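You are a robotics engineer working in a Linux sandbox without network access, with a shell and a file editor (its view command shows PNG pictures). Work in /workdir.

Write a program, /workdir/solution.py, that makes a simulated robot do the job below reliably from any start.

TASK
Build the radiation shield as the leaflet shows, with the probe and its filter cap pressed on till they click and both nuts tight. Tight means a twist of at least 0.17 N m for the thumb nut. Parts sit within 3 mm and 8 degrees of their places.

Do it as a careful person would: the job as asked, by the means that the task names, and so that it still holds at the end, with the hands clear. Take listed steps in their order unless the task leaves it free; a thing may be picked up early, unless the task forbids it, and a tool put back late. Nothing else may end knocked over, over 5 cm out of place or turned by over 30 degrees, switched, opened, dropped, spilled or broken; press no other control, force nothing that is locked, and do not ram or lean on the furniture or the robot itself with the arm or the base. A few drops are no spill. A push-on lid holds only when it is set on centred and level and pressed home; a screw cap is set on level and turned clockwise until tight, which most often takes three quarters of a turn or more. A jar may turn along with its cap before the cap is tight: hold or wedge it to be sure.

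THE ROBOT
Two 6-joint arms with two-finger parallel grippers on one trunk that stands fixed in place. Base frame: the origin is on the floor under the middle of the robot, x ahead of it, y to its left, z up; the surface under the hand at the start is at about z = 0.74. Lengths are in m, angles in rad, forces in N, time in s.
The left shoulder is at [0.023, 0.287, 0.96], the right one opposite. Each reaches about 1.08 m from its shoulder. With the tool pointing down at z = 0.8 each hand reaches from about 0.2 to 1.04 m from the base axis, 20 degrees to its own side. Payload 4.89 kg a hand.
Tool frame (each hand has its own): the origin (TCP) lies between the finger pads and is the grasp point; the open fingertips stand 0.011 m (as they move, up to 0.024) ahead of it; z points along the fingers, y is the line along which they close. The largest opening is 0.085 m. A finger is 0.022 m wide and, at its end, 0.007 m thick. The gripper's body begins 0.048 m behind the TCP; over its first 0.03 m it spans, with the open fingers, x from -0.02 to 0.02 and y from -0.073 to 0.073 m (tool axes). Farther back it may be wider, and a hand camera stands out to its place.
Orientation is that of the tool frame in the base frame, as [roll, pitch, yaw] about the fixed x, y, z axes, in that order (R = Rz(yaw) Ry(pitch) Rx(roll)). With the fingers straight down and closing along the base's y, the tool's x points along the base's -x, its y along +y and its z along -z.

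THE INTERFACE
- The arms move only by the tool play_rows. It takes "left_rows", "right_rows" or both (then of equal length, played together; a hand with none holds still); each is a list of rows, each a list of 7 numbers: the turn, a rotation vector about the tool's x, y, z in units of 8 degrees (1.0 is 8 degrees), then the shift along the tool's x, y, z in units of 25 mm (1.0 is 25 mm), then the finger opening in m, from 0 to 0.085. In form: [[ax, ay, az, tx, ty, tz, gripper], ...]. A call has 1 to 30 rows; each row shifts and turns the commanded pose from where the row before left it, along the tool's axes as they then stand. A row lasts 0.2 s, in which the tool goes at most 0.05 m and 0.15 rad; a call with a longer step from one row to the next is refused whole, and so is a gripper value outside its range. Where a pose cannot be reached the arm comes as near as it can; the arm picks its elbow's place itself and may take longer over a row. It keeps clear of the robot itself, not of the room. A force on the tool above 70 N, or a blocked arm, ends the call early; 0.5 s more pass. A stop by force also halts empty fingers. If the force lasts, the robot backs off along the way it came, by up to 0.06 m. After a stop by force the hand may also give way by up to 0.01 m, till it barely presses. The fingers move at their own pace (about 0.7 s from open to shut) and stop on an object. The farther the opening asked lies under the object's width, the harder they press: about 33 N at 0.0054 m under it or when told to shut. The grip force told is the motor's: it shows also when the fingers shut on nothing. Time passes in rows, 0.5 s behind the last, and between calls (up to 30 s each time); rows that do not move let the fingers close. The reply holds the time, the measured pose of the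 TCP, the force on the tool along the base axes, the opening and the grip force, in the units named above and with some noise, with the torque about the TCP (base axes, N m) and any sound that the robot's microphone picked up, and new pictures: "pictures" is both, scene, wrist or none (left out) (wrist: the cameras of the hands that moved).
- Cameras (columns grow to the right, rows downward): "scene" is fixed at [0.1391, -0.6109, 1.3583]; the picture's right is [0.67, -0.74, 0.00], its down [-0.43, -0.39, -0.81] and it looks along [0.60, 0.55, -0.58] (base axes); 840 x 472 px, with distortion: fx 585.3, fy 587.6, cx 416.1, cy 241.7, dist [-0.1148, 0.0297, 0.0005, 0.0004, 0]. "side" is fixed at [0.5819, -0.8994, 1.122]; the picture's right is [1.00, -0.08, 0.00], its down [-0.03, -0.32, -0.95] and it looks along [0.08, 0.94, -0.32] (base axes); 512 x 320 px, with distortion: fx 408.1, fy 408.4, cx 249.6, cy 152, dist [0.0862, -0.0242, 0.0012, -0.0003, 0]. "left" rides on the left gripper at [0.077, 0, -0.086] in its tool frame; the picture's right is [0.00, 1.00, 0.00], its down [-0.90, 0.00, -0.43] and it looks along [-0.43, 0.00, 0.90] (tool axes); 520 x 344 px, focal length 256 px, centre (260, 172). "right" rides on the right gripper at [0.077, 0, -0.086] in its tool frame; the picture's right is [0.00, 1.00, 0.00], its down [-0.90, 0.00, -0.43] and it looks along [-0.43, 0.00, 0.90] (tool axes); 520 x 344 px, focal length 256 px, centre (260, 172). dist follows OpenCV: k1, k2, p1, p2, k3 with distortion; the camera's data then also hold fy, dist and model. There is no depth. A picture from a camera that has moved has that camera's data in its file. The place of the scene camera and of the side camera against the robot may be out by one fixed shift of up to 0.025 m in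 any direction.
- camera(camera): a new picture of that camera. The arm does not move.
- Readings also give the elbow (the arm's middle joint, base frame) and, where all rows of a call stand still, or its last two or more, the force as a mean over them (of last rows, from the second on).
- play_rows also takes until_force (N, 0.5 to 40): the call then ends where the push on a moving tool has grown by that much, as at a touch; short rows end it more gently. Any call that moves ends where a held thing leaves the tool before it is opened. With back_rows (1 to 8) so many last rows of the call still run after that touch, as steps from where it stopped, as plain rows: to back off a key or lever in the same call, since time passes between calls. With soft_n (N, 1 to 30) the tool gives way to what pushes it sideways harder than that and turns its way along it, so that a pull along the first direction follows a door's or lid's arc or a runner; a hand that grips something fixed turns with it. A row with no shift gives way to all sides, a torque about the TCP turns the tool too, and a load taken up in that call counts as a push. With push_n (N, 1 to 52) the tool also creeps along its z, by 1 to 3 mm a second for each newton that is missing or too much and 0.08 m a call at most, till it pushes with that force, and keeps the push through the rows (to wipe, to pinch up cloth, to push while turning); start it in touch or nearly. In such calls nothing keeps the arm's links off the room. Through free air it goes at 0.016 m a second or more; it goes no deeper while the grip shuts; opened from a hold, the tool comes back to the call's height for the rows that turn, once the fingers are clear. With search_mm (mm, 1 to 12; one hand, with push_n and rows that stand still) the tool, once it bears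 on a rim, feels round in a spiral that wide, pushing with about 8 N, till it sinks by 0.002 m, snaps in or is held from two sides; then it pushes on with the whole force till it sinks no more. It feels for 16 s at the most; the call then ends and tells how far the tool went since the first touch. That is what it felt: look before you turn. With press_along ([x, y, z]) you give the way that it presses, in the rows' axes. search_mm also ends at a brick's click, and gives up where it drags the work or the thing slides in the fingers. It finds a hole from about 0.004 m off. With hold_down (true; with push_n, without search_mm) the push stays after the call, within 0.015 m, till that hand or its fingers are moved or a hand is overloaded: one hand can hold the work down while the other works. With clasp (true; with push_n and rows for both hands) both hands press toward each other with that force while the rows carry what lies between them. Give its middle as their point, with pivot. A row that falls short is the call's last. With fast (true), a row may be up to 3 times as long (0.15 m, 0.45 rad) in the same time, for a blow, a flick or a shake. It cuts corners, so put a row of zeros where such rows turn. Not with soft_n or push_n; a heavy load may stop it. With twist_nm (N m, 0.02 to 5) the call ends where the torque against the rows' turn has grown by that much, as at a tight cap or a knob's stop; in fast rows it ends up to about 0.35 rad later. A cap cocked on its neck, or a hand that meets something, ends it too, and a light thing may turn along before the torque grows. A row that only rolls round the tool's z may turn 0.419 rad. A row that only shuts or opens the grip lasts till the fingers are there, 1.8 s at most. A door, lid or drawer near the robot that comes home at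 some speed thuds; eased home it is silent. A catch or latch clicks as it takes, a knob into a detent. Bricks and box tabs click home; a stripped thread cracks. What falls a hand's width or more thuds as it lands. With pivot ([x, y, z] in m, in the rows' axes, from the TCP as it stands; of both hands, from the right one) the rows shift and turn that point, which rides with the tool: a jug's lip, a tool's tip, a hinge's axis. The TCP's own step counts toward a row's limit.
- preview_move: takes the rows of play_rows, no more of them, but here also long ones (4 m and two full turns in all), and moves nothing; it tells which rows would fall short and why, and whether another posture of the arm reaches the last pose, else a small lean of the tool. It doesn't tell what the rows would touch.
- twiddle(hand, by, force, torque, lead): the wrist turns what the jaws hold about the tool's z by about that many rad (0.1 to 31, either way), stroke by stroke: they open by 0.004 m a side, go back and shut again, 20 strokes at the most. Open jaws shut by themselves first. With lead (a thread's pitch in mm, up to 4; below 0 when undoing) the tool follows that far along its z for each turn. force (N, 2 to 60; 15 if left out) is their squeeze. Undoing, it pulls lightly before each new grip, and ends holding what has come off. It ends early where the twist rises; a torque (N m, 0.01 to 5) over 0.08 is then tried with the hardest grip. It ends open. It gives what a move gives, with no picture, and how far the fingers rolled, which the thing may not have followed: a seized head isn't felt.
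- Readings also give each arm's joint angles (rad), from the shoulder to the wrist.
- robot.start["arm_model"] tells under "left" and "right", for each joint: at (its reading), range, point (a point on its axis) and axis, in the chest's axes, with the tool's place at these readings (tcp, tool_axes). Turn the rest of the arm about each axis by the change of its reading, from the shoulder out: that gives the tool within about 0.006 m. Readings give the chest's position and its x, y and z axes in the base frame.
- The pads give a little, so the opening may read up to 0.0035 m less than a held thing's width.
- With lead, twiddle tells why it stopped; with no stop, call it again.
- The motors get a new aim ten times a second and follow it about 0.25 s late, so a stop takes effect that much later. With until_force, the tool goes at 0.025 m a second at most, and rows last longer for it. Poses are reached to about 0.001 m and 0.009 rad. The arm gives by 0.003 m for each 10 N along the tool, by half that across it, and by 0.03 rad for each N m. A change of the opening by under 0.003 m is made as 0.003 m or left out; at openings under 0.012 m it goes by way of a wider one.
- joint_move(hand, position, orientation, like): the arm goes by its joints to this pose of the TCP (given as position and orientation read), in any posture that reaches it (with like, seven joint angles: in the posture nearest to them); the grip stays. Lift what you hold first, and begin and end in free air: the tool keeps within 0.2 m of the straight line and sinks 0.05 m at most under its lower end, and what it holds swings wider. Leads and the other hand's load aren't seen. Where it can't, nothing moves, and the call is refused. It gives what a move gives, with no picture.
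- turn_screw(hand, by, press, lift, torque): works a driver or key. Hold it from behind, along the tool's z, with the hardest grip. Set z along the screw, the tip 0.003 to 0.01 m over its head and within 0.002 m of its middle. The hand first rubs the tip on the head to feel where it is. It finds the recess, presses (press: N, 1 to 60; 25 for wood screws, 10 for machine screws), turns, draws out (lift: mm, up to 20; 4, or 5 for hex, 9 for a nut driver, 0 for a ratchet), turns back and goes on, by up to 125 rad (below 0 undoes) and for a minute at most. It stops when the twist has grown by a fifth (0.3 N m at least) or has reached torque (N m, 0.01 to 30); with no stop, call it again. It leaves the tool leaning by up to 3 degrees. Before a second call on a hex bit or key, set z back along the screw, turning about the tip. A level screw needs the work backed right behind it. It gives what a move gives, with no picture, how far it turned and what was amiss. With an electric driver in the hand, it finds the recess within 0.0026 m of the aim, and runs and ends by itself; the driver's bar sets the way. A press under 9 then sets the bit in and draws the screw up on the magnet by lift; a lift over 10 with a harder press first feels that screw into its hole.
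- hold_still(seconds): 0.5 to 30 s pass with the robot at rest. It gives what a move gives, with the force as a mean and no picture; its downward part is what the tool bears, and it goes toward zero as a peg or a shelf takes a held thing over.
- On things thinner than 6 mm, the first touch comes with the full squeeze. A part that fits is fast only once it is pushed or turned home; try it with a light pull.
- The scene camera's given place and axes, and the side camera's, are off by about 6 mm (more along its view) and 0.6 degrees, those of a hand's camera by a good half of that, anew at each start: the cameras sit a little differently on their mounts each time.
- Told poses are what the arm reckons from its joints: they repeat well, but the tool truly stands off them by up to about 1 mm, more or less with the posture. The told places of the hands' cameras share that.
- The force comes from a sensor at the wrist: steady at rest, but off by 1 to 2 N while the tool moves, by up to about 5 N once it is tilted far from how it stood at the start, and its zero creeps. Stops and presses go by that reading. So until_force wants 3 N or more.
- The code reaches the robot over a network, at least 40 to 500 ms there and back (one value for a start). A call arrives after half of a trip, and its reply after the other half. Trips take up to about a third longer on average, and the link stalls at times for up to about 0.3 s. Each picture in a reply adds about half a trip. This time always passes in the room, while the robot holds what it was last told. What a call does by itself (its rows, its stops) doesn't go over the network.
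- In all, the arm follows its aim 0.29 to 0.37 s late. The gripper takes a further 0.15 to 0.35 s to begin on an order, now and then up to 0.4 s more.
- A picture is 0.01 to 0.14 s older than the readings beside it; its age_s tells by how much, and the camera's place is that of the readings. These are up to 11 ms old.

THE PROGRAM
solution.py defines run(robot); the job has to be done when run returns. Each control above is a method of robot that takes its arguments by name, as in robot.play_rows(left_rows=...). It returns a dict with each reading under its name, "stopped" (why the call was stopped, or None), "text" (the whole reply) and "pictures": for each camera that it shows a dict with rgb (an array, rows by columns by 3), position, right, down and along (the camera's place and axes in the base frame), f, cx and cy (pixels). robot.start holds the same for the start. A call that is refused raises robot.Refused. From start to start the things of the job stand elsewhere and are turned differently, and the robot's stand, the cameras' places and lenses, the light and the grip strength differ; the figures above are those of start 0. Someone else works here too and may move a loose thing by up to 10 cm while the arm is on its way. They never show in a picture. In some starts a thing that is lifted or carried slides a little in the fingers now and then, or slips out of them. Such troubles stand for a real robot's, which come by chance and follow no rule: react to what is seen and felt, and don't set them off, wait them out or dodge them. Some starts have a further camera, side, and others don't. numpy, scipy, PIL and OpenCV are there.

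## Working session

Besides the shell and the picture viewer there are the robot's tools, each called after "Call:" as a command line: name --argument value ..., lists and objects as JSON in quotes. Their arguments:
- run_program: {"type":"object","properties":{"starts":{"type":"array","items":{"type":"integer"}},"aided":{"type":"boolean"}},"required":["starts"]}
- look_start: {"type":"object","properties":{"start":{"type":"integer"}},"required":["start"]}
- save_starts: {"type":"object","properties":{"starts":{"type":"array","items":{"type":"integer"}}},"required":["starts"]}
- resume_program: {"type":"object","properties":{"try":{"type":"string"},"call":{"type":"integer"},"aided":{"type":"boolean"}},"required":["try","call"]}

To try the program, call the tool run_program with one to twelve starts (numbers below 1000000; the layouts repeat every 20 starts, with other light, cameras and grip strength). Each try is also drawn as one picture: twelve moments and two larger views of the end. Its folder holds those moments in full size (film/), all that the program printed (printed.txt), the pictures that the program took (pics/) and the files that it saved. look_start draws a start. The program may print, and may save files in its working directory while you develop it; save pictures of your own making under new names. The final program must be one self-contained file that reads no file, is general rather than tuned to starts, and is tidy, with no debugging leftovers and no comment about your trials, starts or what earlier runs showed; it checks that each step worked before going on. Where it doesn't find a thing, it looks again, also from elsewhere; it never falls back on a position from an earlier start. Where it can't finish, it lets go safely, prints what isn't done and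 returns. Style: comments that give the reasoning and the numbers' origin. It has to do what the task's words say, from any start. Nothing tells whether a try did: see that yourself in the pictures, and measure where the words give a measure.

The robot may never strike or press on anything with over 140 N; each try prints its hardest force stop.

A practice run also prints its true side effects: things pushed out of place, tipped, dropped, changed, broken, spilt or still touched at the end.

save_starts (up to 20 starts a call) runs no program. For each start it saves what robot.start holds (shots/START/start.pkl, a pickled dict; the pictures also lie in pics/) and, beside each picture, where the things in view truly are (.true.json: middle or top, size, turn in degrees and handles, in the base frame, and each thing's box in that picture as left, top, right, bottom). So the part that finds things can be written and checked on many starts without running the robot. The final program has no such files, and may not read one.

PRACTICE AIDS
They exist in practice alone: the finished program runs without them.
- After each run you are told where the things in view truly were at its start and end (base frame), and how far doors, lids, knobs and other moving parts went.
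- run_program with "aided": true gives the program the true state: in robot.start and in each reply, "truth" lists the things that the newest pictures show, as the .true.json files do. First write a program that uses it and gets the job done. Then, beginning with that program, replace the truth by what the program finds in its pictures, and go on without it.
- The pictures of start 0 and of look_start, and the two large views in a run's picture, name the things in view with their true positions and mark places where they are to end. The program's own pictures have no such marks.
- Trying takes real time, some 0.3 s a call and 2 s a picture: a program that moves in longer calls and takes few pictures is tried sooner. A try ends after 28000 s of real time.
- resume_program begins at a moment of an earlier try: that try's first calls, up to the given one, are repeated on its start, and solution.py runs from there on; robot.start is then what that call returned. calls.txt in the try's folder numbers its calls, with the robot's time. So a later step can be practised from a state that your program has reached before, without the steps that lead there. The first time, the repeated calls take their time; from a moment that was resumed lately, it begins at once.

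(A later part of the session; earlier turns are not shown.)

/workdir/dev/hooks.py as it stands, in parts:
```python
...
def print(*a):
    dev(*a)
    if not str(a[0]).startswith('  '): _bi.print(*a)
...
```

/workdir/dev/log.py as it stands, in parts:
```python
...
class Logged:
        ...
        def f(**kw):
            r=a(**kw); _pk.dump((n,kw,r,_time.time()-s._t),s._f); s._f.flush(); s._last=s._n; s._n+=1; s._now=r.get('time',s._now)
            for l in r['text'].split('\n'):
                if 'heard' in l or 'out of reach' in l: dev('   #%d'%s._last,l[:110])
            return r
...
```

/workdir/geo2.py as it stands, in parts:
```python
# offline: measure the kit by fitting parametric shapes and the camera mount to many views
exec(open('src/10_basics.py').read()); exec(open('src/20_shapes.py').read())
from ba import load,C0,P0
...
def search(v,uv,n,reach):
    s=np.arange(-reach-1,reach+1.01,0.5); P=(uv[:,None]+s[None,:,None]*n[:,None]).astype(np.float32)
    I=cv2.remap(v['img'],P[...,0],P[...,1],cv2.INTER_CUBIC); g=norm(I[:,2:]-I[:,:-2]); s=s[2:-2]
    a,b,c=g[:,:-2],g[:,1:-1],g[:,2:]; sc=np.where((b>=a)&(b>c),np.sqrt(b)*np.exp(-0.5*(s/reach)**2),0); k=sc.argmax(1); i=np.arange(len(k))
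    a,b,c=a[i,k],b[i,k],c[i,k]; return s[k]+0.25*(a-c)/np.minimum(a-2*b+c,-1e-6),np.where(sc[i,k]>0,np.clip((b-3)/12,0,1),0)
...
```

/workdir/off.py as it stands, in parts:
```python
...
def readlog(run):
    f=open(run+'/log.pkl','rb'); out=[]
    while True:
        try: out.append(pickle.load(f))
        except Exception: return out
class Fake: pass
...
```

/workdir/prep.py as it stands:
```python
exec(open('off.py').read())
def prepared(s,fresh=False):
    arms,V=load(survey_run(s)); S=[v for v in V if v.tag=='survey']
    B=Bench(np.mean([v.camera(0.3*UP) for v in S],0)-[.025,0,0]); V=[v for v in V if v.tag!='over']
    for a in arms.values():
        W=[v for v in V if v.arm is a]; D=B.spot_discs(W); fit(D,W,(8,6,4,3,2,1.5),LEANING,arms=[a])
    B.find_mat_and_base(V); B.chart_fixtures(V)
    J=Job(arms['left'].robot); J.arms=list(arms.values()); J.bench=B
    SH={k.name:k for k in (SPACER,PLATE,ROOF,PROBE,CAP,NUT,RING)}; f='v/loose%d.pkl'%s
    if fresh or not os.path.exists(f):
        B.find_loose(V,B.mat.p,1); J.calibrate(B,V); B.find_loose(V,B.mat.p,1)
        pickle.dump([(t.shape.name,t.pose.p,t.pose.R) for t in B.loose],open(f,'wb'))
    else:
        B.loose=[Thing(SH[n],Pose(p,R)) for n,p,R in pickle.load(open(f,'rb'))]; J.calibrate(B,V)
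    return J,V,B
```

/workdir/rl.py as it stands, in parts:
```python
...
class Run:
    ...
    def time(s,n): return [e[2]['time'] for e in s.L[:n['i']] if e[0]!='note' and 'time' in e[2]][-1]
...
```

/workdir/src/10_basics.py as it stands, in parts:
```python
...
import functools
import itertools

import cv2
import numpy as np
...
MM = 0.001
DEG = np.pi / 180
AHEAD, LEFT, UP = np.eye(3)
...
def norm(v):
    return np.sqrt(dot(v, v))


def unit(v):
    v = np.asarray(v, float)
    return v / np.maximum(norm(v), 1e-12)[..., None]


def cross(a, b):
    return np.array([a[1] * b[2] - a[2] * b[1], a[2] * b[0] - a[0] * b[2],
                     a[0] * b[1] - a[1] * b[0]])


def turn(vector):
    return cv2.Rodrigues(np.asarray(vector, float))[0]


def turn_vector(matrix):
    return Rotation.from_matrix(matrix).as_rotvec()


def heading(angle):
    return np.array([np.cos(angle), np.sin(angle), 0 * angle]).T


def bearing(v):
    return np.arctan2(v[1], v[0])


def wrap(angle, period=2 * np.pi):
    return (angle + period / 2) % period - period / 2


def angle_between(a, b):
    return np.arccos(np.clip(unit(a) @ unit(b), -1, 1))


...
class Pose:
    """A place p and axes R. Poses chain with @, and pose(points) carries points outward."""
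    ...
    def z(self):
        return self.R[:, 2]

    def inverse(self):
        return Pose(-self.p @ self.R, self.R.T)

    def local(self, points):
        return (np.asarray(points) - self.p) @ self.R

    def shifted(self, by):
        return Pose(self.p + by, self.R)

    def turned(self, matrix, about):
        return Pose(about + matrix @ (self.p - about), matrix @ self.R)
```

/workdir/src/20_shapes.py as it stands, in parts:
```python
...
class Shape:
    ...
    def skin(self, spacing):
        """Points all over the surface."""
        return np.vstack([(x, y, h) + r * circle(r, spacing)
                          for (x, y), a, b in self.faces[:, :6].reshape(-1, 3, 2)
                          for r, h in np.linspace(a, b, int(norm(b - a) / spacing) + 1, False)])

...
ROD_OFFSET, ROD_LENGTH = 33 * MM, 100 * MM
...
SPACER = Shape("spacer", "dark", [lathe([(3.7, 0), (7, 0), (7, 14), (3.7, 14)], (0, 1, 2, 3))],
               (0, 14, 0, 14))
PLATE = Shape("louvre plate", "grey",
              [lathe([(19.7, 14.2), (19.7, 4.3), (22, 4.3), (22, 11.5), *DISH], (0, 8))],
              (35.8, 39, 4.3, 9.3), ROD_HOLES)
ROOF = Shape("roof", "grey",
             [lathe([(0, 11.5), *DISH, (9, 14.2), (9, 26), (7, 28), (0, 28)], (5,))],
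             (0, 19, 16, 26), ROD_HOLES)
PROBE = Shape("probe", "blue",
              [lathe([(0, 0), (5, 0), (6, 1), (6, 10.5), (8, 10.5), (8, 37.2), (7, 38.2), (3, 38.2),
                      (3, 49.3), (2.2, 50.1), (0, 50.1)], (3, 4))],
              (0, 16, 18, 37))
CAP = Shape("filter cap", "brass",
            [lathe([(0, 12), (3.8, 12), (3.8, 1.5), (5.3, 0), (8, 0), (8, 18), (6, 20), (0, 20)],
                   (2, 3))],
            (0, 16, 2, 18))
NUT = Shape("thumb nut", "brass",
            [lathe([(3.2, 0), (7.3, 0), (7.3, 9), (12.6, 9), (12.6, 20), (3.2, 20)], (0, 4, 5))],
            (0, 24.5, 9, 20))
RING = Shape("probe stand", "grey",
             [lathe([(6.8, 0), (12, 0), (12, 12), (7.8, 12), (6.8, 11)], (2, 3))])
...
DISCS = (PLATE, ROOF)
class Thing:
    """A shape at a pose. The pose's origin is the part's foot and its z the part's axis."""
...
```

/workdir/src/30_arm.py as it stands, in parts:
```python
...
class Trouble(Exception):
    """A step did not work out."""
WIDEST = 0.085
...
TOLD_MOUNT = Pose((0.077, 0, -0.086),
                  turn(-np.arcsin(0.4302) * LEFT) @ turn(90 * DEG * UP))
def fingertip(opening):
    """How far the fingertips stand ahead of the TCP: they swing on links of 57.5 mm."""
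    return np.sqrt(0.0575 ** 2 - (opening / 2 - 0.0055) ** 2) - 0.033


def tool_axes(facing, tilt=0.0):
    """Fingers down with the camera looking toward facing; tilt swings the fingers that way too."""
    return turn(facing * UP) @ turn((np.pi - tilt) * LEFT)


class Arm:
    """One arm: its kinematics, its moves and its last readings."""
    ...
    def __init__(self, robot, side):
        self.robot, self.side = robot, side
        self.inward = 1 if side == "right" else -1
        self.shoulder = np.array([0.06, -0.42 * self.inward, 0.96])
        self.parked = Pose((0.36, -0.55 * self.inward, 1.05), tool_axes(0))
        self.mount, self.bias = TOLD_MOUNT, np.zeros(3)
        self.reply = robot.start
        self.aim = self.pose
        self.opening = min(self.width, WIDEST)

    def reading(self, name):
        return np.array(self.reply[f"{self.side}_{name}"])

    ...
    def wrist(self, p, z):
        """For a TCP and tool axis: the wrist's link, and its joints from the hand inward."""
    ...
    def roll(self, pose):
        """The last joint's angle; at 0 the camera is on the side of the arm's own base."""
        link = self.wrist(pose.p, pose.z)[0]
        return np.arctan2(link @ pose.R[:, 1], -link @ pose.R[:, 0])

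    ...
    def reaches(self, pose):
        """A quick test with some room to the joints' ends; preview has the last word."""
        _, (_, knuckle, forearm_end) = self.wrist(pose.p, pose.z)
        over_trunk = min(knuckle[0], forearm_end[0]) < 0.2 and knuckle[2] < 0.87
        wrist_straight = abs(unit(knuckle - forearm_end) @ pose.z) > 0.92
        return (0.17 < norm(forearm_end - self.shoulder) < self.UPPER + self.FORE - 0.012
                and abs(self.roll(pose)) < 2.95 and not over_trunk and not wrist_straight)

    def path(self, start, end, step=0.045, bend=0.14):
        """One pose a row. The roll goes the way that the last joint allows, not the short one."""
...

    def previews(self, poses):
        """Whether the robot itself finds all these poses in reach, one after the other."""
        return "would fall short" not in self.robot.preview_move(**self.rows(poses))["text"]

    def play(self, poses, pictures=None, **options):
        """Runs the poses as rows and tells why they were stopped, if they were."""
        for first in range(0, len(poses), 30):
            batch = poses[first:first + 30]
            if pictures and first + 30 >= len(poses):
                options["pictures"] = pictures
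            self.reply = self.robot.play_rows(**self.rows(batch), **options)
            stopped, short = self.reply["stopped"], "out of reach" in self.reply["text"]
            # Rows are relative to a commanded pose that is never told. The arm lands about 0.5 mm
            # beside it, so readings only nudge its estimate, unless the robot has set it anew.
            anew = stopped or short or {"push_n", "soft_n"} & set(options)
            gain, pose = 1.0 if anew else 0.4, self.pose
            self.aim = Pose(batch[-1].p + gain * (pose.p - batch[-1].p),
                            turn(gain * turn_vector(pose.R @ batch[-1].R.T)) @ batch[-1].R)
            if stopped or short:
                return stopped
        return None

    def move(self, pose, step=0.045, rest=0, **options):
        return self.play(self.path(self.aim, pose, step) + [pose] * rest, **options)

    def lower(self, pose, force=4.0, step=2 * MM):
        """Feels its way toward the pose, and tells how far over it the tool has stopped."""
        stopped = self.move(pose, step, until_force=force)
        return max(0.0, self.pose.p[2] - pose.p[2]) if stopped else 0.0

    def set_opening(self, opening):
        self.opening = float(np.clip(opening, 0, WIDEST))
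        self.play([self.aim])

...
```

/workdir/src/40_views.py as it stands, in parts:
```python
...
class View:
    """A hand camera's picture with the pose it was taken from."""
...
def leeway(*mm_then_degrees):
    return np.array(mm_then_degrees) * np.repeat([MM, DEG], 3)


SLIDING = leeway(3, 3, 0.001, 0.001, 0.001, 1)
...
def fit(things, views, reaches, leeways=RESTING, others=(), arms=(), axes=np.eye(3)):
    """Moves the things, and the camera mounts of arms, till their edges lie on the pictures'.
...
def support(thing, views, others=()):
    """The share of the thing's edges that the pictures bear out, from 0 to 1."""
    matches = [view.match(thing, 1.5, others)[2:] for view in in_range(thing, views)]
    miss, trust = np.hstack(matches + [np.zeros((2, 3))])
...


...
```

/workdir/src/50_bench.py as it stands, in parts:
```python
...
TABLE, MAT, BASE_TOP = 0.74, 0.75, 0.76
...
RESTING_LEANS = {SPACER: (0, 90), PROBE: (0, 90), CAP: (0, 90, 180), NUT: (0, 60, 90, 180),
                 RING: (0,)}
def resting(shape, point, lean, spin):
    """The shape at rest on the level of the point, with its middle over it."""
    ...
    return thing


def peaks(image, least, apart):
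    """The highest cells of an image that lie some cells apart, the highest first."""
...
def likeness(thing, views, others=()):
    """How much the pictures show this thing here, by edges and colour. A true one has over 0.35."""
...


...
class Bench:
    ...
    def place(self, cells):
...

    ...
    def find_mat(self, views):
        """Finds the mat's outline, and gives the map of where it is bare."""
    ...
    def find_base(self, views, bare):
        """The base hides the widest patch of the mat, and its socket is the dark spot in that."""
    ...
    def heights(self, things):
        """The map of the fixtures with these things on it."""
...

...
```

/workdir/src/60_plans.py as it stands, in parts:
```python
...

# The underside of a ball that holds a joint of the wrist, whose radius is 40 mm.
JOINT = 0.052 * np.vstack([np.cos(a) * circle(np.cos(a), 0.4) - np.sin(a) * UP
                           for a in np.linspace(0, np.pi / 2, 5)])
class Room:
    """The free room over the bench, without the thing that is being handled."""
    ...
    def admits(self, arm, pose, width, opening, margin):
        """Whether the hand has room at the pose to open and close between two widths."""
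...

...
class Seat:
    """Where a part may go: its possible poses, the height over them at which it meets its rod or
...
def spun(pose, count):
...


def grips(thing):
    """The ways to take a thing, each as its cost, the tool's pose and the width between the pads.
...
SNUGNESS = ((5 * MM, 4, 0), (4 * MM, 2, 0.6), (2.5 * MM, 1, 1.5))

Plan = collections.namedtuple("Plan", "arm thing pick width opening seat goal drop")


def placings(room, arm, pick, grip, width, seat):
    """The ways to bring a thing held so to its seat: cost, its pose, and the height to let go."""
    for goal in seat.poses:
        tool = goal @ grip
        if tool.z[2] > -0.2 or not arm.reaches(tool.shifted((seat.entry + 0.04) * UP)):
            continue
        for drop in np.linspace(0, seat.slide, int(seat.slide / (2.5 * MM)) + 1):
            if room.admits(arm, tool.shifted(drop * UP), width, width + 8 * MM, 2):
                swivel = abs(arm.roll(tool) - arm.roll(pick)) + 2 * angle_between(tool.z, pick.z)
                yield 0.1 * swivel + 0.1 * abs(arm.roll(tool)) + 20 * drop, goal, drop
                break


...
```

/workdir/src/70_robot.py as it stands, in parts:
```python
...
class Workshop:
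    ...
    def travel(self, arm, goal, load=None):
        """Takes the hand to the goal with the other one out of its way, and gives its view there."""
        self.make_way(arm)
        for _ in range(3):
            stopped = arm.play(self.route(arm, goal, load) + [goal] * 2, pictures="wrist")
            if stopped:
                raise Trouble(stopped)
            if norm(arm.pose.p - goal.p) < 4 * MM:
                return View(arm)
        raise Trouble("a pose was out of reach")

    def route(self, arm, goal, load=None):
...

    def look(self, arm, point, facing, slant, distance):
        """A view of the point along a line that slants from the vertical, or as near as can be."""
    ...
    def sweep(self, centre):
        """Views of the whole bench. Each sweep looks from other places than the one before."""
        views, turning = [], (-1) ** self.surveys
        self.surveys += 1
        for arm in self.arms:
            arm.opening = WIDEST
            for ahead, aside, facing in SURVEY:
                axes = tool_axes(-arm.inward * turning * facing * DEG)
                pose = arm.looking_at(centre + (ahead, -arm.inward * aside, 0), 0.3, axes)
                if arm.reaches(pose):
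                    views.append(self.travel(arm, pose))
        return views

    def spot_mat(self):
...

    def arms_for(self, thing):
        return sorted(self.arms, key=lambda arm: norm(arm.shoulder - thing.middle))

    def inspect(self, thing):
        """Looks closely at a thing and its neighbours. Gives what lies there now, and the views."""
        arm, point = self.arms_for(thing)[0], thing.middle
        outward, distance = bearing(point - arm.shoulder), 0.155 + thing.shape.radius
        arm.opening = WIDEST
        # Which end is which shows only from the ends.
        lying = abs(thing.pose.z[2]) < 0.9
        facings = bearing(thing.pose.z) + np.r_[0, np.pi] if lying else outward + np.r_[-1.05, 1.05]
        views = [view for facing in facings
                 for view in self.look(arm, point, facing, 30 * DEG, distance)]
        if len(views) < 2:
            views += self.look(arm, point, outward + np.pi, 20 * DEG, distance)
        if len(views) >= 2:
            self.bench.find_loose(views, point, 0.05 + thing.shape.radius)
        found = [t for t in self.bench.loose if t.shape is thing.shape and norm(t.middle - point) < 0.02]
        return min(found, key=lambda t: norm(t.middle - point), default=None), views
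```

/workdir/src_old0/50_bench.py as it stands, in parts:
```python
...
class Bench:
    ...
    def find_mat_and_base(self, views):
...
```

View /workdir/v/a.png

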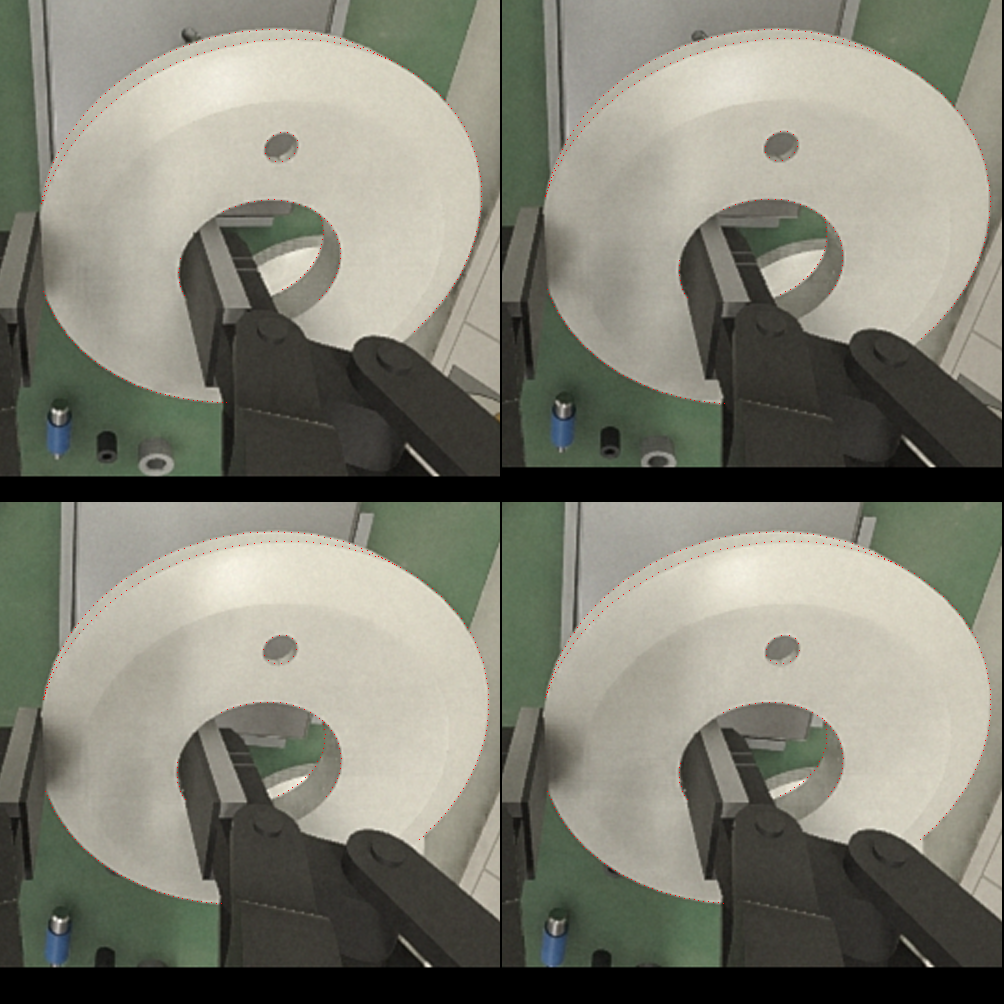

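```bash
cd /workdir && cat > t1.py <<'E'
exec(open('rl.py').read())
import collections,re
C=collections.Counter()
for d in glob.glob('runs/01[23]_start*'):
    if not os.path.exists(d+'/log.pkl'): continue
    for n,kw,r,_ in readlog(d):
        if n in('note','start'): continue
        if r.get('stopped'): C[re.sub(r'[\d.]+','N',r['stopped'])[:260]]+=1
        for k in r:
            if not k.startswith(('left_','right_')): C['key '+k+(' '+str(r[k]) if k=='heard' else '')]+=1
for k,v in sorted(C.items()): print(v,k)
E
python t1.py
```

```text
1972 key chest axes
1972 key chest position
12 key fingers rolled
699 key hardest press of base, trunk or arm so far
10 key heard snap
2 key heard thud
1 key heard thud, thud
1 key heard thud, thud, thud, thud
12 key left hand out of reach, approached as far as the arm can
625 key left joints allow a turn about the tool's z of
1972 key pictures
1335 key right joints allow a turn about the tool's z of
1972 key stopped
6 key stopped in row 10 (right hand)
2 key stopped in row 11 (left hand)
2 key stopped in row 11 (right hand)
1 key stopped in row 12 (left hand)
1 key stopped in row 12 (right hand)
4 key stopped in row 13 (right hand)
3 key stopped in row 14 (right hand)
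1 key stopped in row 15 (right hand)
3 key stopped in row 17 (right hand)
3 key stopped in row 19 (left hand)
1 key stopped in row 20 (right hand)
1 key stopped in row 24 (right hand)
1 key stopped in row 29 (right hand)
15 key stopped in row 3 (left hand)
7 key stopped in row 3 (right hand)
15 key stopped in row 4 (left hand)
3 key stopped in row 4 (right hand)
11 key stopped in row 5 (left hand)
6 key stopped in row 5 (right hand)
6 key stopped in row 6 (left hand)
50 key stopped in row 6 (right hand)
68 key stopped in row 7 (right hand)
1 key stopped in row 8 (left hand)
3 key stopped in row 8 (right hand)
1 key stopped in row 9 (right hand)
250 key stops so far
12 key strokes
1972 key text
5 key the left tool went since the first touch
1 key the right forearm leant on something, up to 41 N
1 key the right forearm leant on something, up to 42 N
1 key the right forearm leant on something, up to 43 N
1 key the right forearm leant on something, up to 62 N
1 key the right forearm leant on something, up to 69 N
1 key the right forearm leant on something, up to 70 N
1 key the right forearm leant on something, up to 73 N
2 key the right forearm leant on something, up to 8 N
11 key the right tool went since the first touch
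1972 key time
1972 key truth
3 stopped in row N (left hand): it sank and bears again, or is held from two sides; the commanded pose is now the measured one
51 stopped in row N (left hand): the force on the tool changed by as much as was asked; the commanded pose now lies on the row's line, as far along as the tool got
7 stopped in row N (right hand): it sank and bears again, or is held from two sides; the commanded pose is now the measured one
1 stopped in row N (right hand): the arm was blocked (forearm on something outside); the commanded pose is now the measured one
151 stopped in row N (right hand): the force on the tool changed by as much as was asked; the commanded pose now lies on the row's line, as far along as the tool got
2 stopped in row N (right hand): the held thing left the tool; the commanded pose is now the measured one
3 the twist at the wrist rose to the torque asked for
```

```bash
cd /workdir && cat > t1.py <<'E'
exec(open('rl.py').read())
for d in sorted(glob.glob('runs/01[23]_start*')):
    if not os.path.exists(d+'/log.pkl'): continue
    L=readlog(d); f=Fake(); f.start=L[0][2]; a=Arm(f,'right'); last=''
    for i,(n,kw,r,_) in enumerate(L):
        if n in('note','start'): continue
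        ls=[l for l in r['text'].split('\n') if 'leant' in l]
        hp=[l for l in r['text'].split('\n') if 'hardest' in l]
        if ls or (hp and hp[0]!=last):
            a.reply=r; p=a.pose; print(d[5:],i,'%.0f'%r['time'],ls,hp[0][-12:] if hp else '','tcp',(p.p/MM).round(0),'z',p.z,'J',(a.wrist(p.p,p.z)[1]/MM).round(0).tolist(),'el',np.round(r['right_elbow'],2),np.round(r['right_joint angles'],2))
            last=hp[0] if hp else last
print(r['text'][-500:])
E
python t1.py; cat runs/012_start4/printed.txt | tail -5 | cut -c1-200
```

```text
012_start10 45 167 ['the right forearm leant on something, up to 8 N']  tcp [776.  -4. 806.] z [ 0.89 -0.24 -0.38] J [[560.0, 55.0, 898.0], [516.0, 27.0, 813.0], [588.0, -86.0, 813.0]] el [ 0.39 -0.2   1.13] [ 0.56  1.17  0.    1.34  3.52  2.32 -2.75]
012_start10 47 170 ['the right forearm leant on something, up to 69 N'] so far: 69 N tcp [776.  -4. 808.] z [ 0.9  -0.24 -0.38] J [[559.0, 54.0, 899.0], [516.0, 27.0, 813.0], [588.0, -87.0, 813.0]] el [ 0.39 -0.21  1.13] [ 0.56  1.17  0.    1.33  3.53  2.32 -2.75]
012_start10 48 171 ['the right forearm leant on something, up to 70 N'] so far: 70 N tcp [776.  -3. 808.] z [ 0.89 -0.24 -0.38] J [[559.0, 55.0, 899.0], [516.0, 27.0, 813.0], [588.0, -86.0, 813.0]] el [ 0.39 -0.21  1.13] [ 0.56  1.17  0.    1.33  3.53  2.32 -2.75]
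012_start10 49 173 ['the right forearm leant on something, up to 62 N'] so far: 70 N tcp [776.  -3. 829.] z [ 0.89 -0.24 -0.38] J [[561.0, 55.0, 922.0], [516.0, 27.0, 836.0], [588.0, -86.0, 836.0]] el [ 0.38 -0.21  1.14] [ 0.56  1.12  0.    1.35  3.5   2.32 -2.75]
012_start10 74 236 ['the right forearm leant on something, up to 8 N'] so far: 70 N tcp [779.  -4. 829.] z [ 0.92 -0.24 -0.31] J [[557.0, 55.0, 905.0], [520.0, 31.0, 815.0], [592.0, -82.0, 815.0]] el [ 0.39 -0.2   1.13] [ 0.56  1.17  0.    1.32  3.6   2.34 -2.82]
012_start10 80 246 ['the right forearm leant on something, up to 41 N'] so far: 70 N tcp [780.  -2. 828.] z [ 0.92 -0.25 -0.32] J [[559.0, 57.0, 905.0], [521.0, 34.0, 815.0], [594.0, -79.0, 815.0]] el [ 0.39 -0.2   1.12] [ 0.57  1.18  0.    1.3   3.59  2.35 -2.8 ]
012_start10 82 247 ['the right forearm leant on something, up to 43 N'] so far: 70 N tcp [781.  -1. 830.] z [ 0.92 -0.24 -0.31] J [[558.0, 57.0, 905.0], [522.0, 34.0, 815.0], [594.0, -79.0, 815.0]] el [ 0.39 -0.2   1.12] [ 0.57  1.18  0.    1.3   3.6   2.34 -2.82]
012_start10 83 249 ['the right forearm leant on something, up to 42 N'] so far: 70 N tcp [780.  -3. 852.] z [ 0.92 -0.24 -0.32] J [[558.0, 55.0, 929.0], [521.0, 31.0, 839.0], [593.0, -82.0, 839.0]] el [ 0.38 -0.21  1.14] [ 0.56  1.13  0.    1.33  3.57  2.34 -2.82]
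012_start4 226 572 ['the right forearm leant on something, up to 73 N'] so far: 72 N tcp [ 578. -149.  859.] z [ 0.94  0.25 -0.24] J [[351.0, -210.0, 916.0], [328.0, -216.0, 819.0], [360.0, -346.0, 819.0]] el [ 0.39 -0.33  1.21] [ 0.24  0.94  0.    2.29  4.57  1.55 -0.  ]
With a spacer of storey 5: no spacer was found.
With a spacer of storey 5: the spacer was not where it had been.
With a spacer of storey 5: no spacer was found.
With a spacer of storey 5: the spacer was not where it had been.
end sim 1375 real 2067 cpu 123Traceback (most recent call last):
  File "/workdir/t1.py", line 12, in <module>
    print(r['text'][-500:])
          ~^^^^^^^^
TypeError: tuple indices must be integers or slices, not str
```

```bash
cd /workdir && python - <<'E'
import re
def sub(f,a,b):
    s=open(f).read(); assert s.count(a)==1,(f,a,s.count(a)); open(f,'w').write(s.replace(a,b))
f='src/30_arm.py'
sub(f,'''        self.mount, self.bias = TOLD_MOUNT, np.zeros(3)
''','''        self.mount, self.bias = TOLD_MOUNT, np.zeros(3)
        self.shunned = []                    # poses at which something went wrong
        self.clicks = 0
''')
sub(f,'''        """A quick test with some room to the joints' ends; preview has the last word."""
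        _, (_, knuckle, forearm_end) = self.wrist(pose.p, pose.z)
        over_trunk = min(knuckle[0], forearm_end[0]) < 0.2 and knuckle[2] < 0.87
        wrist_straight = abs(unit(knuckle - forearm_end) @ pose.z) > 0.92
        return (0.17 < norm(forearm_end - self.shoulder) < self.UPPER + self.FORE - 0.012
                and abs(self.roll(pose)) < 2.95 and not over_trunk and not wrist_straight)
''','''        """Whether the pose leaves some room to the joints' ends, the trunk and the other hand."""
        _, (centre, knuckle, forearm_end) = self.wrist(pose.p, pose.z)
        over_trunk = min(knuckle[0], forearm_end[0]) < 0.2 and knuckle[2] < 0.87
        wrist_straight = abs(unit(knuckle - forearm_end) @ pose.z) > 0.92
        crowded = min(norm(p[:2] - self.parked.p[:2] * (1, -1)) for p in (pose.p, centre)) < 0.27
        shunned = any(norm(pose.p - bad.p) < 0.01 and abs(pose.R - bad.R).max() < 0.2
                      for bad in self.shunned)
        return (0.17 < norm(forearm_end - self.shoulder) < self.UPPER + self.FORE - 0.012
                and abs(self.roll(pose)) < 2.95
                and not (over_trunk or wrist_straight or crowded or shunned))
''')
s=open(f).read()
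a=s.index('    def previews'); b=s.index('    def play'); s=s[:a]+s[b:]; open(f,'w').write(s)
sub(f,'''            stopped, short = self.reply["stopped"], "out of reach" in self.reply["text"]
''','''            stopped, text = self.reply["stopped"], self.reply["text"]
            short = "out of reach" in text
            self.clicks += bool(re.search("heard.*(snap|click)", text))
''')
sub(f,'''            if stopped or short:
                return stopped
        return None
''','''            if "leant on" in text:
                raise Trouble("the arm touched something")
            if stopped and "as much as was asked" not in stopped:
                raise Trouble(stopped)
            if stopped or short:
                return bool(stopped)
        return False
''')
sub(f,'''"""Runs the poses as rows and tells why they were stopped, if they were."""''','''"""Runs the poses as rows, and tells whether a touch that was waited for ended them."""''')
sub(f,'''        stopped = self.move(pose, step, until_force=force)
        return max(0.0, self.pose.p[2] - pose.p[2]) if stopped else 0.0
''','''        self.move(pose, step, until_force=force)
        return self.pose.p[2] - pose.p[2]

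    def lift(self, height):
        self.move(self.aim.shifted(height * UP), 0.01)
''')
sub('src/10_basics.py','import itertools\n','import itertools\nimport re\n')
f='src/60_plans.py'
sub(f,'''# The underside of a ball that holds a joint of the wrist, whose radius is 40 mm.
JOINT = 0.052 *''','''# The underside of a ball that holds a joint of the wrist; the forearm's end is the stoutest.
JOINT = 0.066 *''')
s=open(f).read(); a=s.index('def placings'); s=s[:a]+'''def handy_goals(arm, pick, grip, seat):
    """The seat's poses that the arm can give to a thing held so, each with the cost of its turns."""
    for goal in seat.poses:
        tool = goal @ grip
        if tool.z[2] < -0.2 and arm.reaches(tool.shifted((seat.entry + 0.04) * UP)):
            swivel = abs(arm.roll(tool) - arm.roll(pick)) + 2 * angle_between(tool.z, pick.z)
            yield 0.1 * (swivel + abs(arm.roll(tool))), goal


def placings(room, arm, grip, width, seat, goals):
    """Those of the goals at which the hand has room: cost, goal, and the height to let go at."""
    for cost, goal in goals:
        drops = np.linspace(seat.slide, 0, int(seat.slide / (2.5 * MM)) + 1)
        drops = list(itertools.takewhile(lambda drop: room.admits(
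            arm, (goal @ grip).shifted(drop * UP), width, width + 2 * RELEASE, 2), drops))
        if drops:
            yield cost + 20 * drops[-1], goal, drops[-1]


@functools.lru_cache(maxsize=4)
def ranked_grips(arm, thing):
    ranks = [(cost + 0.05 * abs(arm.roll(pick)), pick, width) for cost, pick, width in grips(thing)]
    return sorted([(cost + extra, pick, width, width + 2 * gap, margin)
                   for cost, pick, width in ranks for gap, margin, extra in SNUGNESS],
                  key=lambda option: option[0])


def make_plan(room, arm, thing, seat):
    """The best way for the arm to take the thing to the seat in one go, if there is any."""
    goals, misfits, hopeless = {}, collections.Counter(), set()
    for _, pick, width, opening, margin in ranked_grips(arm, thing):
        # Grips with the same attitude differ by millimetres, so a few stand for all of them.
        attitude = pick.R.tobytes()
        if attitude not in goals:
            goals[attitude] = list(handy_goals(arm, pick, thing.pose.inverse() @ pick, seat))
        if (goals[attitude] and misfits[attitude] < 12 and pick not in hopeless
                and room.admits(arm, pick, width, opening, margin)
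                and arm.reaches(pick.shifted(0.06 * UP))):
            grip = thing.pose.inverse() @ pick
            if ways := list(placings(room, arm, grip, width, seat, goals[attitude])):
                _, goal, drop = min(ways, key=lambda way: way[0])
                return Plan(arm, thing, pick, width, opening, seat, goal, drop)
            misfits[attitude] += 1
            hopeless.add(pick)
    return None


def free_spots(room, shape):
    """The places on the mat that are farthest from everything else, if they can take the shape."""
    room_round = cv2.distanceTransform(np.uint8(abs(room.heights[0] - MAT) < MM), cv2.DIST_L2, 5)
    cells = peaks(room_round, max(30, shape.radius / MM + 6), 80)
    return [room.bench.place(cell) for cell in itertools.islice(cells, 3)]


def nearest_first(arms, thing):
    return sorted(arms, key=lambda arm: norm(arm.shoulder - thing.middle))


def plan_straight(room, arms, thing, seat):
    plans = (make_plan(room, arm, thing, seat) for arm in nearest_first(arms, thing))
    return next(filter(None, plans), None)


def plan_aside(room, arms, thing):
    """A plan to lay the thing, the same way up, where there is more room."""
    lean = angle_between(thing.pose.z, UP) / DEG
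    lean = min(RESTING_LEANS.get(thing.shape, [0]), key=lambda rest: abs(rest - lean))
    poses = [resting(thing.shape, spot, lean * DEG, 0).pose for spot in free_spots(room, thing.shape)]
    # The turn about its own axis is kept, and with it the side that the hand comes from.
    twist = turn(-bearing(thing.pose.R[2] * (-1, -1, 1)) * UP)
    return plan_straight(room, arms, thing, Seat(
        [(pose @ Pose(R=twist)).turned(turn(spin * UP), pose.p)
         for pose in poses for spin in np.arange(0, 360, 45) * DEG]))


def plan_turning(room, arms, thing, seat):
    """A plan to lay the thing down anew, so that it can be taken to its seat from there."""
    for spot, lean, spin in itertools.product(free_spots(room, thing.shape), (90, 0, 60),
                                              (90, 270, 0, 180, 45, 135, 225, 315)):
        if lean in RESTING_LEANS.get(thing.shape, [0]):
            there = resting(thing.shape, spot, lean * DEG, spin * DEG)
            plan = make_plan(room, nearest_first(arms, thing)[0], thing, Seat(spun(there.pose, 24)))
            if plan and plan_straight(room, arms, there, seat):
                return plan
    return None


def plans(bench, arms, things, seat):
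    """Plans, or None for each try, that bring one of the things nearer to the seat."""
    rooms = functools.lru_cache(maxsize=None)(lambda thing: Room(bench, thing))
    for thing in things:
        yield plan_straight(rooms(thing), arms, thing, seat)
    for thing in things:
        if aside := plan_aside(rooms(thing), arms, thing):
            yield plan_turning(rooms(thing), arms, thing, seat) or aside
    # What is hemmed in is freed by laying a neighbour aside, but only one that is part of the kit.
    for thing in things:
        for neighbour in sorted(bench.loose, key=lambda other: spacing(thing, other)):
            if neighbour is not thing and neighbour.shape is not RING:
                if spacing(thing, neighbour) < 0.03:
                    yield plan_aside(rooms(neighbour), arms, neighbour)


def spacing(one, other):
    """The gap between two things, seen from above."""
    a, b = (thing.pose(thing.shape.skin(6 * MM))[:, :2] for thing in (one, other))
    return norm(a[:, None] - b).min()
'''
s=s.replace('''Plan = collections''','''# How far each pad draws back to let a thing go.
RELEASE = 4 * MM

Plan = collections''')
open(f,'w').write(s)
f='src/70_robot.py'
sub(f,'''        for _ in range(3):
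            stopped = arm.play(self.route(arm, goal, load) + [goal] * 2, pictures="wrist")
            if stopped:
                raise Trouble(stopped)
            if norm(arm.pose.p - goal.p) < 4 * MM:
                return View(arm)
        raise Trouble("a pose was out of reach")
''','''        for _ in range(3):
            arm.play(self.route(arm, goal, load) + [goal] * 2, pictures="wrist")
            if norm(arm.pose.p - goal.p) < 4 * MM and arm.side in arm.reply["pictures"]:
                return View(arm)
        arm.shunned.append(goal)
        raise Trouble("a pose was out of reach")
''')
sub(f,'''    def arms_for(self, thing):
        return sorted(self.arms, key=lambda arm: norm(arm.shoulder - thing.middle))

''','')
sub(f,'self.arms_for(thing)[0]','nearest_first(self.arms, thing)[0]')
s=open(f).read(); a=s.index('        found = [t for'); s=s[:a]+'        return views\n'
s=s.replace('"""Looks closely at a thing and its neighbours. Gives what lies there now, and the views."""','"""Looks closely at a thing and its neighbours, lists them anew, and gives the views."""')
open(f,'w').write(s)
sub('prep.py','B.find_mat_and_base(V)','B.find_base(V,B.find_mat(V))')
E
cat > src/80_job.py <<'E'
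# ---------------------------------------------------------------------------------------------
# The job
# ---------------------------------------------------------------------------------------------

# A spacer and a plate's deck make one storey; the deck's underside is 11.5 mm over the plate's foot.
STOREY, DECK = 16.6 * MM, 11.5 * MM

# A part finds its rod from 1.2 mm off under this push, and does not yet shift between the pads.
PUSH = 8.0

# Where to try a part that stands on a rim: twice as aimed, then on a honeycomb of 1.7 mm.
FEELING = [np.zeros(3), np.zeros(3)] + [
    radius * MM * heading((first + step) * DEG)
    for radius, first in ((1.7, 0), (2.9, 30), (3.4, 0)) for step in (0, 180, 60, 240, 120, 300)]


class Job(Workshop):
    """Builds the shield."""

    def __init__(self, robot):
        super().__init__(robot)
        self.load = None                     # the plan under way, and the thing in the hand's axes
        self.clicks_before = 0

    def on_base(self, side, height):
        return self.bench.base.pose @ Pose((0, side * ROD_OFFSET, height))

    def handiness(self, thing):
        """Things that stand upright and free come first, those that gave trouble last."""
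        free = min(norm(other.middle - thing.middle) - other.shape.bulk
                   for other in self.bench.things if other is not thing)
        setbacks = sum(norm(pose.p - thing.middle) < 0.04
                       for arm in self.arms for pose in arm.shunned)
        return min(free, 0.04) + 0.02 * thing.pose.z[2] - setbacks

    def choose(self, shape, seat):
        """A plan toward the seat for a thing of this shape, and the close views that it rests on."""
        unchecked, views = set(self.bench.loose), []
        for _ in range(6):
            things = sorted((thing for thing in self.bench.loose if thing.shape is shape),
                            key=self.handiness, reverse=True)
            if not things:
                raise Trouble(f"no {shape.name} was found")
            plan = next(filter(None, plans(self.bench, self.arms, things, seat)), None)
            if plan is None:
                break
            if plan.thing not in unchecked:
                return plan, views
            unchecked = set(self.bench.loose) - {plan.thing}
            views = self.inspect(plan.thing)
        for arm in self.arms:
            arm.shunned.clear()
        raise Trouble(f"there is no way to take the {shape.name}")

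    def pick(self, plan, views):
        """Takes the thing, and gives it as it sits in the hand."""
        arm, thing, others = plan.arm, plan.thing, self.bench.things
        arm.opening = plan.opening
        view = self.travel(arm, plan.pick.shifted(0.045 * UP))
        before = thing.middle
        fit([thing], [view] + [v for v in views if v.arm is arm], (3, 2, 1.5), others=others)
        print("   hover", round(support(thing, [view], others), 2), ((thing.middle - before) / MM).round(1))
        if support(thing, [view], others) < 0.2:
            raise Trouble(f"the {thing.shape.name} has moved")
        pose = plan.pick.shifted(thing.middle - before)
        arm.move(pose.shifted(0.025 * UP), 0.01)
        if arm.lower(pose, 5, 3 * MM) > 2.5 * MM:
            raise Trouble(f"something was in the way to the {thing.shape.name}")
        arm.set_opening(0)
        if abs(arm.width - plan.width + MM) > 2.5 * MM:
            arm.set_opening(plan.opening)
            raise Trouble(f"the grip missed the {thing.shape.name}")
        self.bench.loose.remove(thing)
        # The closing fingers have centred the thing between them.
        landing = (arm.pose.p - pose.p) @ pose.R * (1, 0, 1)
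        return Thing(thing.shape, (pose.inverse() @ thing.pose).shifted(-landing))

    def sight(self, held, view):
        """Corrects by a picture how the thing sits in the hand, and where the base stands."""
        seen = Thing(held.shape, view.tool @ held.pose)
        if held.shape in DISCS:
            axes, play = view.tool.R, leeway(1, 1, 3, 2, 5, 5)
        else:
            # One picture doesn't tell how far away a small thing is.
            ray, y = unit(seen.middle - view.camera.p), view.tool.R[:, 1]
            axes, play = np.c_[unit(cross(y, ray)), y, ray], leeway(3, 1, 0.01, 0.01, 0.01, 0.01)
        fit([seen], [view], (4, 3, 2, 2, 1.5), play, axes=axes)
        print("   sight", round(support(seen, [view]), 2), ((view.tool.local(seen.middle) - held.middle) / MM).round(1), (turn_vector(view.tool.R.T @ seen.pose.R @ held.pose.R.T) / DEG).round(1), round(view.width / MM, 1))
        held.pose = view.tool.inverse() @ seen.pose
        if held.shape not in DISCS:
            self.track_base([view], [seen])

    def track_base(self, views, others=()):
        """The base has some play between its rails, and each push may shift it."""
        bench, before = self.bench, self.bench.base.pose
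        fit([bench.base], views, (3, 2, 1.5, 1), SLIDING, [*bench.built, *others])
        print("   base", (bench.base.pose.p / MM).round(1)[:2], round(bearing(bench.base.pose.R[:, 0]) / DEG, 1), round(support(bench.base, views, [*bench.built, *others]), 2), len(views))
        for thing in bench.built:
            thing.pose = bench.base.pose @ before.inverse() @ thing.pose

    def insert(self, plan, held):
        """Lowers the held thing onto its rod or into its socket, feeling round if need be."""
        arm, entry, base = plan.arm, plan.seat.entry, self.bench.base
        goal = base.pose.inverse() @ plan.goal
        for count, offset in enumerate(FEELING):
            if count in (0, 1, 8):
                home = base.pose @ goal @ held.pose.inverse()
                self.sight(held, self.travel(arm, home.shifted((entry + 0.014) * UP), held))
            # A thing can only slide in the pads' plane, so that direction is tried first.
            home = base.pose @ goal @ held.pose.inverse()
            home = home.shifted(turn((bearing(home.R[:, 1]) + np.pi / 2) * UP) @ offset)
            arm.move(home.shifted((entry + 4 * MM) * UP), 0.01, rest=1)
            bottom = home.shifted(plan.drop * UP)
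            short = arm.lower(bottom, PUSH, 1.5 * MM)
            print("   try", count, "depth", round((entry - plan.drop - short) / MM, 1), "short", round(short / MM, 1), ((arm.pose.p - home.p)[:2] / MM).round(1), arm.reading("force"))
            # On a rim or its chamfer a part stops within 2.5 mm.
            if entry - plan.drop - short > min(5 * MM, entry / 3):
                # It may still catch where the thread ends. By now the rod has centred the hand.
                for _ in range(2):
                    if short > 6 * MM:
                        arm.move(arm.pose.shifted(2 * MM * UP))
                        short = arm.lower(Pose([*arm.aim.p[:2], bottom.p[2]], arm.aim.R), PUSH)
                return
            arm.lift(5 * MM)
        raise Trouble(f"the {held.shape.name} did not go on")

    def lay_down(self, arm, held, pose):
        pose = pose @ held.pose.inverse()
        self.travel(arm, pose.shifted(0.02 * UP), held)
        arm.lower(pose)

    def let_go(self, arm):
        self.load = None
        arm.set_opening(arm.width + 2 * RELEASE + MM)
        arm.lift(0.03)

    def bring(self, shape, seat):
        """Sets a thing of this shape on the seat, by way of the mat if need be. Gives the arm."""
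        for _ in range(6):
            plan, views = self.choose(shape, seat)
            try:
                held = self.pick(plan, views)
                self.load = plan, held
                if plan.seat is seat:
                    self.insert(plan, held)
                else:
                    self.lay_down(plan.arm, held, plan.goal)
                self.let_go(plan.arm)
            except Trouble:
                plan.arm.shunned.append(plan.pick)
                raise
            if plan.seat is seat:
                return plan.arm
            self.bench.loose.append(Thing(held.shape, plan.goal))
        raise Trouble(f"the {shape.name} would not lie as it was laid")

    def find_built(self, arm, shape, pose, rise):
        """Looks from two sides for a part at the pose, or up to rise over it."""
        bench, stack = self.bench, self.bench.built
        pose = bench.base.pose.inverse() @ pose
        # While it looks, the hand keeps clear of the part wherever that may have stuck.
        bench.built = stack + [Thing(shape, bench.base.pose @ pose.shifted(rise * UP))]
        try:
            arm.opening = WIDEST
            middle = bench.base.pose(pose(shape.height / 2 * UP))
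            views = [view for facing in (-35 * DEG, 35 * DEG)
                     for view in self.look(arm, middle, facing, 45 * DEG, 0.19 + shape.radius)]
        finally:
            bench.built = stack
        self.track_base(views, [Thing(shape, bench.base.pose @ pose)])
        guesses = [Thing(shape, bench.base.pose @ pose.shifted(height * UP))
                   for height in np.arange(0, rise + 5 * MM, 5 * MM)]
        fit(guesses, views, (4, 3, 2, 1.5), leeway(1, 1, 4, 3, 3, 1), bench.things)
        scores = [likeness(guess, views, bench.things) for guess in guesses]
        best = guesses[np.argmax(scores)]
        print("   built", shape.name, ((bench.base.pose.local(best.pose.p) - pose.p) / MM).round(1), round(angle_between(best.pose.z, UP) / DEG, 1), np.round(scores, 2), len(views))
        if max(scores) < 0.25:
            raise Trouble(f"the {shape.name} is not where it was let go")
        return best

    def touch(self, arm, point, opening, depth, force):
        """Sets the fingertips on the point, which may give way by the depth."""
        arm.opening = opening
        # Turned so, the hand passes between the rods.
        outward = bearing(point - arm.shoulder)
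        facing = outward + wrap(bearing(self.bench.base.pose.R[:, 1]) - outward, np.pi)
        pose = Pose(point + fingertip(opening) * UP, tool_axes(facing))
        self.travel(arm, pose.shifted(0.025 * UP))
        arm.lower(pose.shifted(-depth * UP), force)

    def thread(self, shape, side, height, bore):
        """Slips a part over its rod or rods; bore is the height of its holes over its foot."""
        entry = ROD_LENGTH - height - bore
        poses = spun(self.on_base(side, height), 2 if shape in DISCS else 24)
        arm = self.bring(shape, Seat(poses, entry, entry - 10 * MM))
        yield
        for _ in range(4):
            part = self.find_built(arm, shape, self.on_base(side, height), entry)
            if part.pose.p[2] < BASE_TOP + height + 4 * MM and part.pose.z[2] > np.cos(6 * DEG):
                self.bench.built.append(Thing(shape, self.on_base(side, height)))
                return
            # It has jammed on the way down: a tap on its high side frees it.
            spots = part.pose([(x * (shape in DISCS), 0, SPACER.height) for x in (-0.033, 0.033)])
            self.touch(arm, max(spots, key=lambda spot: spot[2]), 9 * MM, 6 * MM, PUSH)
            arm.lift(0.03)
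        raise Trouble(f"the {shape.name} is stuck on the way down")
E
cat > plantest.py <<'E'
exec(open('prep.py').read())
def desc(p):
    g=p.thing.pose.inverse()@p.pick; tool=p.goal@g; o,w,lo,hi=p.thing.shape.wall; c=p.pick.local(p.thing.pose((lo+hi)/2*UP))
    return 't%d>%d az%d x%d d%.0f g%.0f dr%.0f'%(np.arcsin(-p.pick.R[2,0])/DEG,angle_between(tool.z,-UP)/DEG,bearing(tool.z)/DEG,round(c[0]/MM),(fingertip(p.width)-c[2])/MM,(p.opening-p.width)/2/MM,p.drop/MM)
def seats(J):
    yield PROBE,Seat(spun(J.on_base(0,4*MM),24),8*MM),J.on_base(0,1.5*MM)
    yield CAP,Seat(spun(J.on_base(0,39.7*MM),24),12*MM,5*MM),J.on_base(0,39.7*MM)
    for k in range(5):
        for sh,side,h,bore in((SPACER,-1,k*STOREY,0),(SPACER,1,k*STOREY,0),(PLATE if k<4 else ROOF,0,k*STOREY+.014-DECK,DECK)):
            e=ROD_LENGTH-h-bore; yield sh,Seat(spun(J.on_base(side,h),2 if sh in DISCS else 24),e,e-.01),J.on_base(side,h)
    for side in(-1,1): yield NUT,Seat(spun(J.on_base(side,ROD_LENGTH-.011),24),.011),J.on_base(side,5*STOREY)
for s in map(int,sys.argv[2:]):
    J,V,B=prepared(s); out=[]; T0=time.time()
    for shape,seat,final in seats(J):
        for k in range(5):
            t0=time.time(); th=sorted([t for t in B.loose if t.shape is shape],key=J.handiness,reverse=True)
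            p=next(filter(None,plans(B,J.arms,th,seat)),None); dt=' %.0fs'%(time.time()-t0) if time.time()-t0>3 else ''
            if p is None: out.append(shape.name[-5:]+' NONE(%d)'%len(th)+dt); break
            if sys.argv[1]=='v' or abs(p.pick.z[2])<.98 or p.opening-p.width<.009 or p.seat is not seat or p.arm is not nearest_first(J.arms,p.thing)[0]: out.append('%s%s %s %s%s'%(p.thing.shape.name[-4:],'*%d'%(angle_between(p.goal.z,UP)/DEG+.5) if p.seat is not seat else '',p.arm.side[0],desc(p),dt))
            B.loose.remove(p.thing)
            if p.seat is seat: break
            B.loose.append(Thing(p.thing.shape,p.goal))
        B.built.append(Thing(shape,final))
    print(s,'%.0fs'%(time.time()-T0),' | '.join(out),flush=True)
E
(timeout 560 python plantest.py q 12 0 1 2 3 4 5 6 7 8 > o1.txt 2>&1 &); timeout 560 python plantest.py q 18 9 10 11 13 14 15 16 17 19 > o2.txt 2>&1; sleep 3; cat o1.txt o2.txt
```

```text
12 18s acer*0 r t0>0 az-170 x-6 d5 g4 dr0 4s | robe*90 r t0>0 az179 x0 d3 g5 dr0 | robe r t25>65 az90 x0 d2 g5 dr0 |  cap r t-25>64 az15 x0 d1 g5 dr2 | acer r t0>0 az137 x-6 d5 g4 dr32
0 13s robe r t25>64 az90 x3 d3 g5 dr0 |  cap*90 r t0>0 az179 x3 d3 g4 dr0 |  cap l t25>65 az15 x0 d2 g5 dr2 |  nut r t-14>74 az15 x0 d3 g5 dr0
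1 14s robe*90 r t0>0 az-95 x0 d2 g5 dr0 | robe l t25>64 az15 x0 d2 g5 dr0 |  cap r t15>74 az-89 x0 d3 g5 dr5 | acer r t-14>15 az-119 x-6 d4 g4 dr30 3s
2 11s robe*90 r t0>0 az179 x0 d3 g5 dr0 | robe r t25>65 az-89 x0 d2 g5 dr0 |  cap r t14>74 az-89 x0 d3 g5 dr5
3 13s robe*90 r t0>0 az0 x0 d3 g5 dr0 | robe l t25>64 az89 x0 d2 g5 dr0 |  cap r t15>74 az-90 x0 d3 g5 dr5 | acer r t0>0 az-24 x6 d5 g4 dr0
4 11s robe r t-35>54 az165 x-3 d2 g5 dr0 |  cap r t14>74 az-89 x0 d3 g5 dr5 | acer r t-14>74 az15 x-3 d3 g5 dr10
5 13s robe r t25>64 az-90 x3 d3 g5 dr0 |  cap*90 r t0>0 az179 x0 d3 g5 dr0 |  cap l t25>64 az0 x0 d2 g5 dr2 | acer r t-14>15 az149 x0 d2 g5 dr13 | acer r t-14>15 az-150 x-6 d4 g5 dr3 | pacer NONE(0) |  nut r t-14>15 az-150 x0 d7 g5 dr0
6 15s robe r t-35>54 az0 x-3 d2 g5 dr0 |  cap r t24>64 az-89 x0 d1 g5 dr2 | acer r t0>0 az11 x-6 d5 g2 dr0 4s
7 18s robe r t25>64 az-89 x0 d1 g5 dr0 |  cap*90 r t0>0 az0 x3 d3 g5 dr0 |  cap l t14>75 az90 x0 d3 g5 dr5 | acer r t-15>14 az-134 x-6 d4 g5 dr30 | acer r t-14>14 az-119 x-6 d3 g2 dr27 5s | acer r t0>0 az1 x6 d5 g4 dr0
8 14s robe*90 r t14>14 az0 x6 d2 g5 dr0 | robe l t25>65 az89 x0 d2 g5 dr0 |  cap r t15>69 az-90 x0 d3 g5 dr5
18 441s robe r t14>74 az-90 x0 d3 g5 dr0 |  cap r t14>75 az-89 x-6 d2 g4 dr0 | acer r t-14>73 az14 x-3 d1 g4 dr10 | acer r t15>75 az-90 x3 d3 g5 dr10 |  nut*180 r t0>0 az-3 x-6 d2 g5 dr0 82s |  nut*180 r t0>0 az0 x0 d4 g5 dr0 89s |  nut*180 r t0>0 az0 x0 d4 g5 dr0 89s |  nut*180 r t0>0 az0 x0 d4 g5 dr0 90s |  nut*180 r t0>0 az0 x0 d4 g5 dr0 83s
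9 13s robe r t25>64 az-90 x6 d4 g5 dr0 |  cap r t14>74 az-90 x0 d3 g5 dr5 | acer r t-14>14 az-120 x-3 d3 g5 dr27
10 10s robe r t25>64 az89 x6 d4 g5 dr0 |  cap r t25>65 az89 x0 d1 g5 dr2
11 10s robe r t25>64 az89 x3 d3 g5 dr0 |  cap r t-14>69 az-15 x3 d2 g5 dr2 | acer*90 r t0>0 az-95 x6 d3 g5 dr0 | acer l t14>74 az-120 x3 d3 g5 dr10
13 12s robe r t25>64 az90 x0 d2 g5 dr0 |  cap r t-35>54 az0 x-3 d1 g5 dr2 | acer r t15>14 az45 x6 d4 g5 dr13
```

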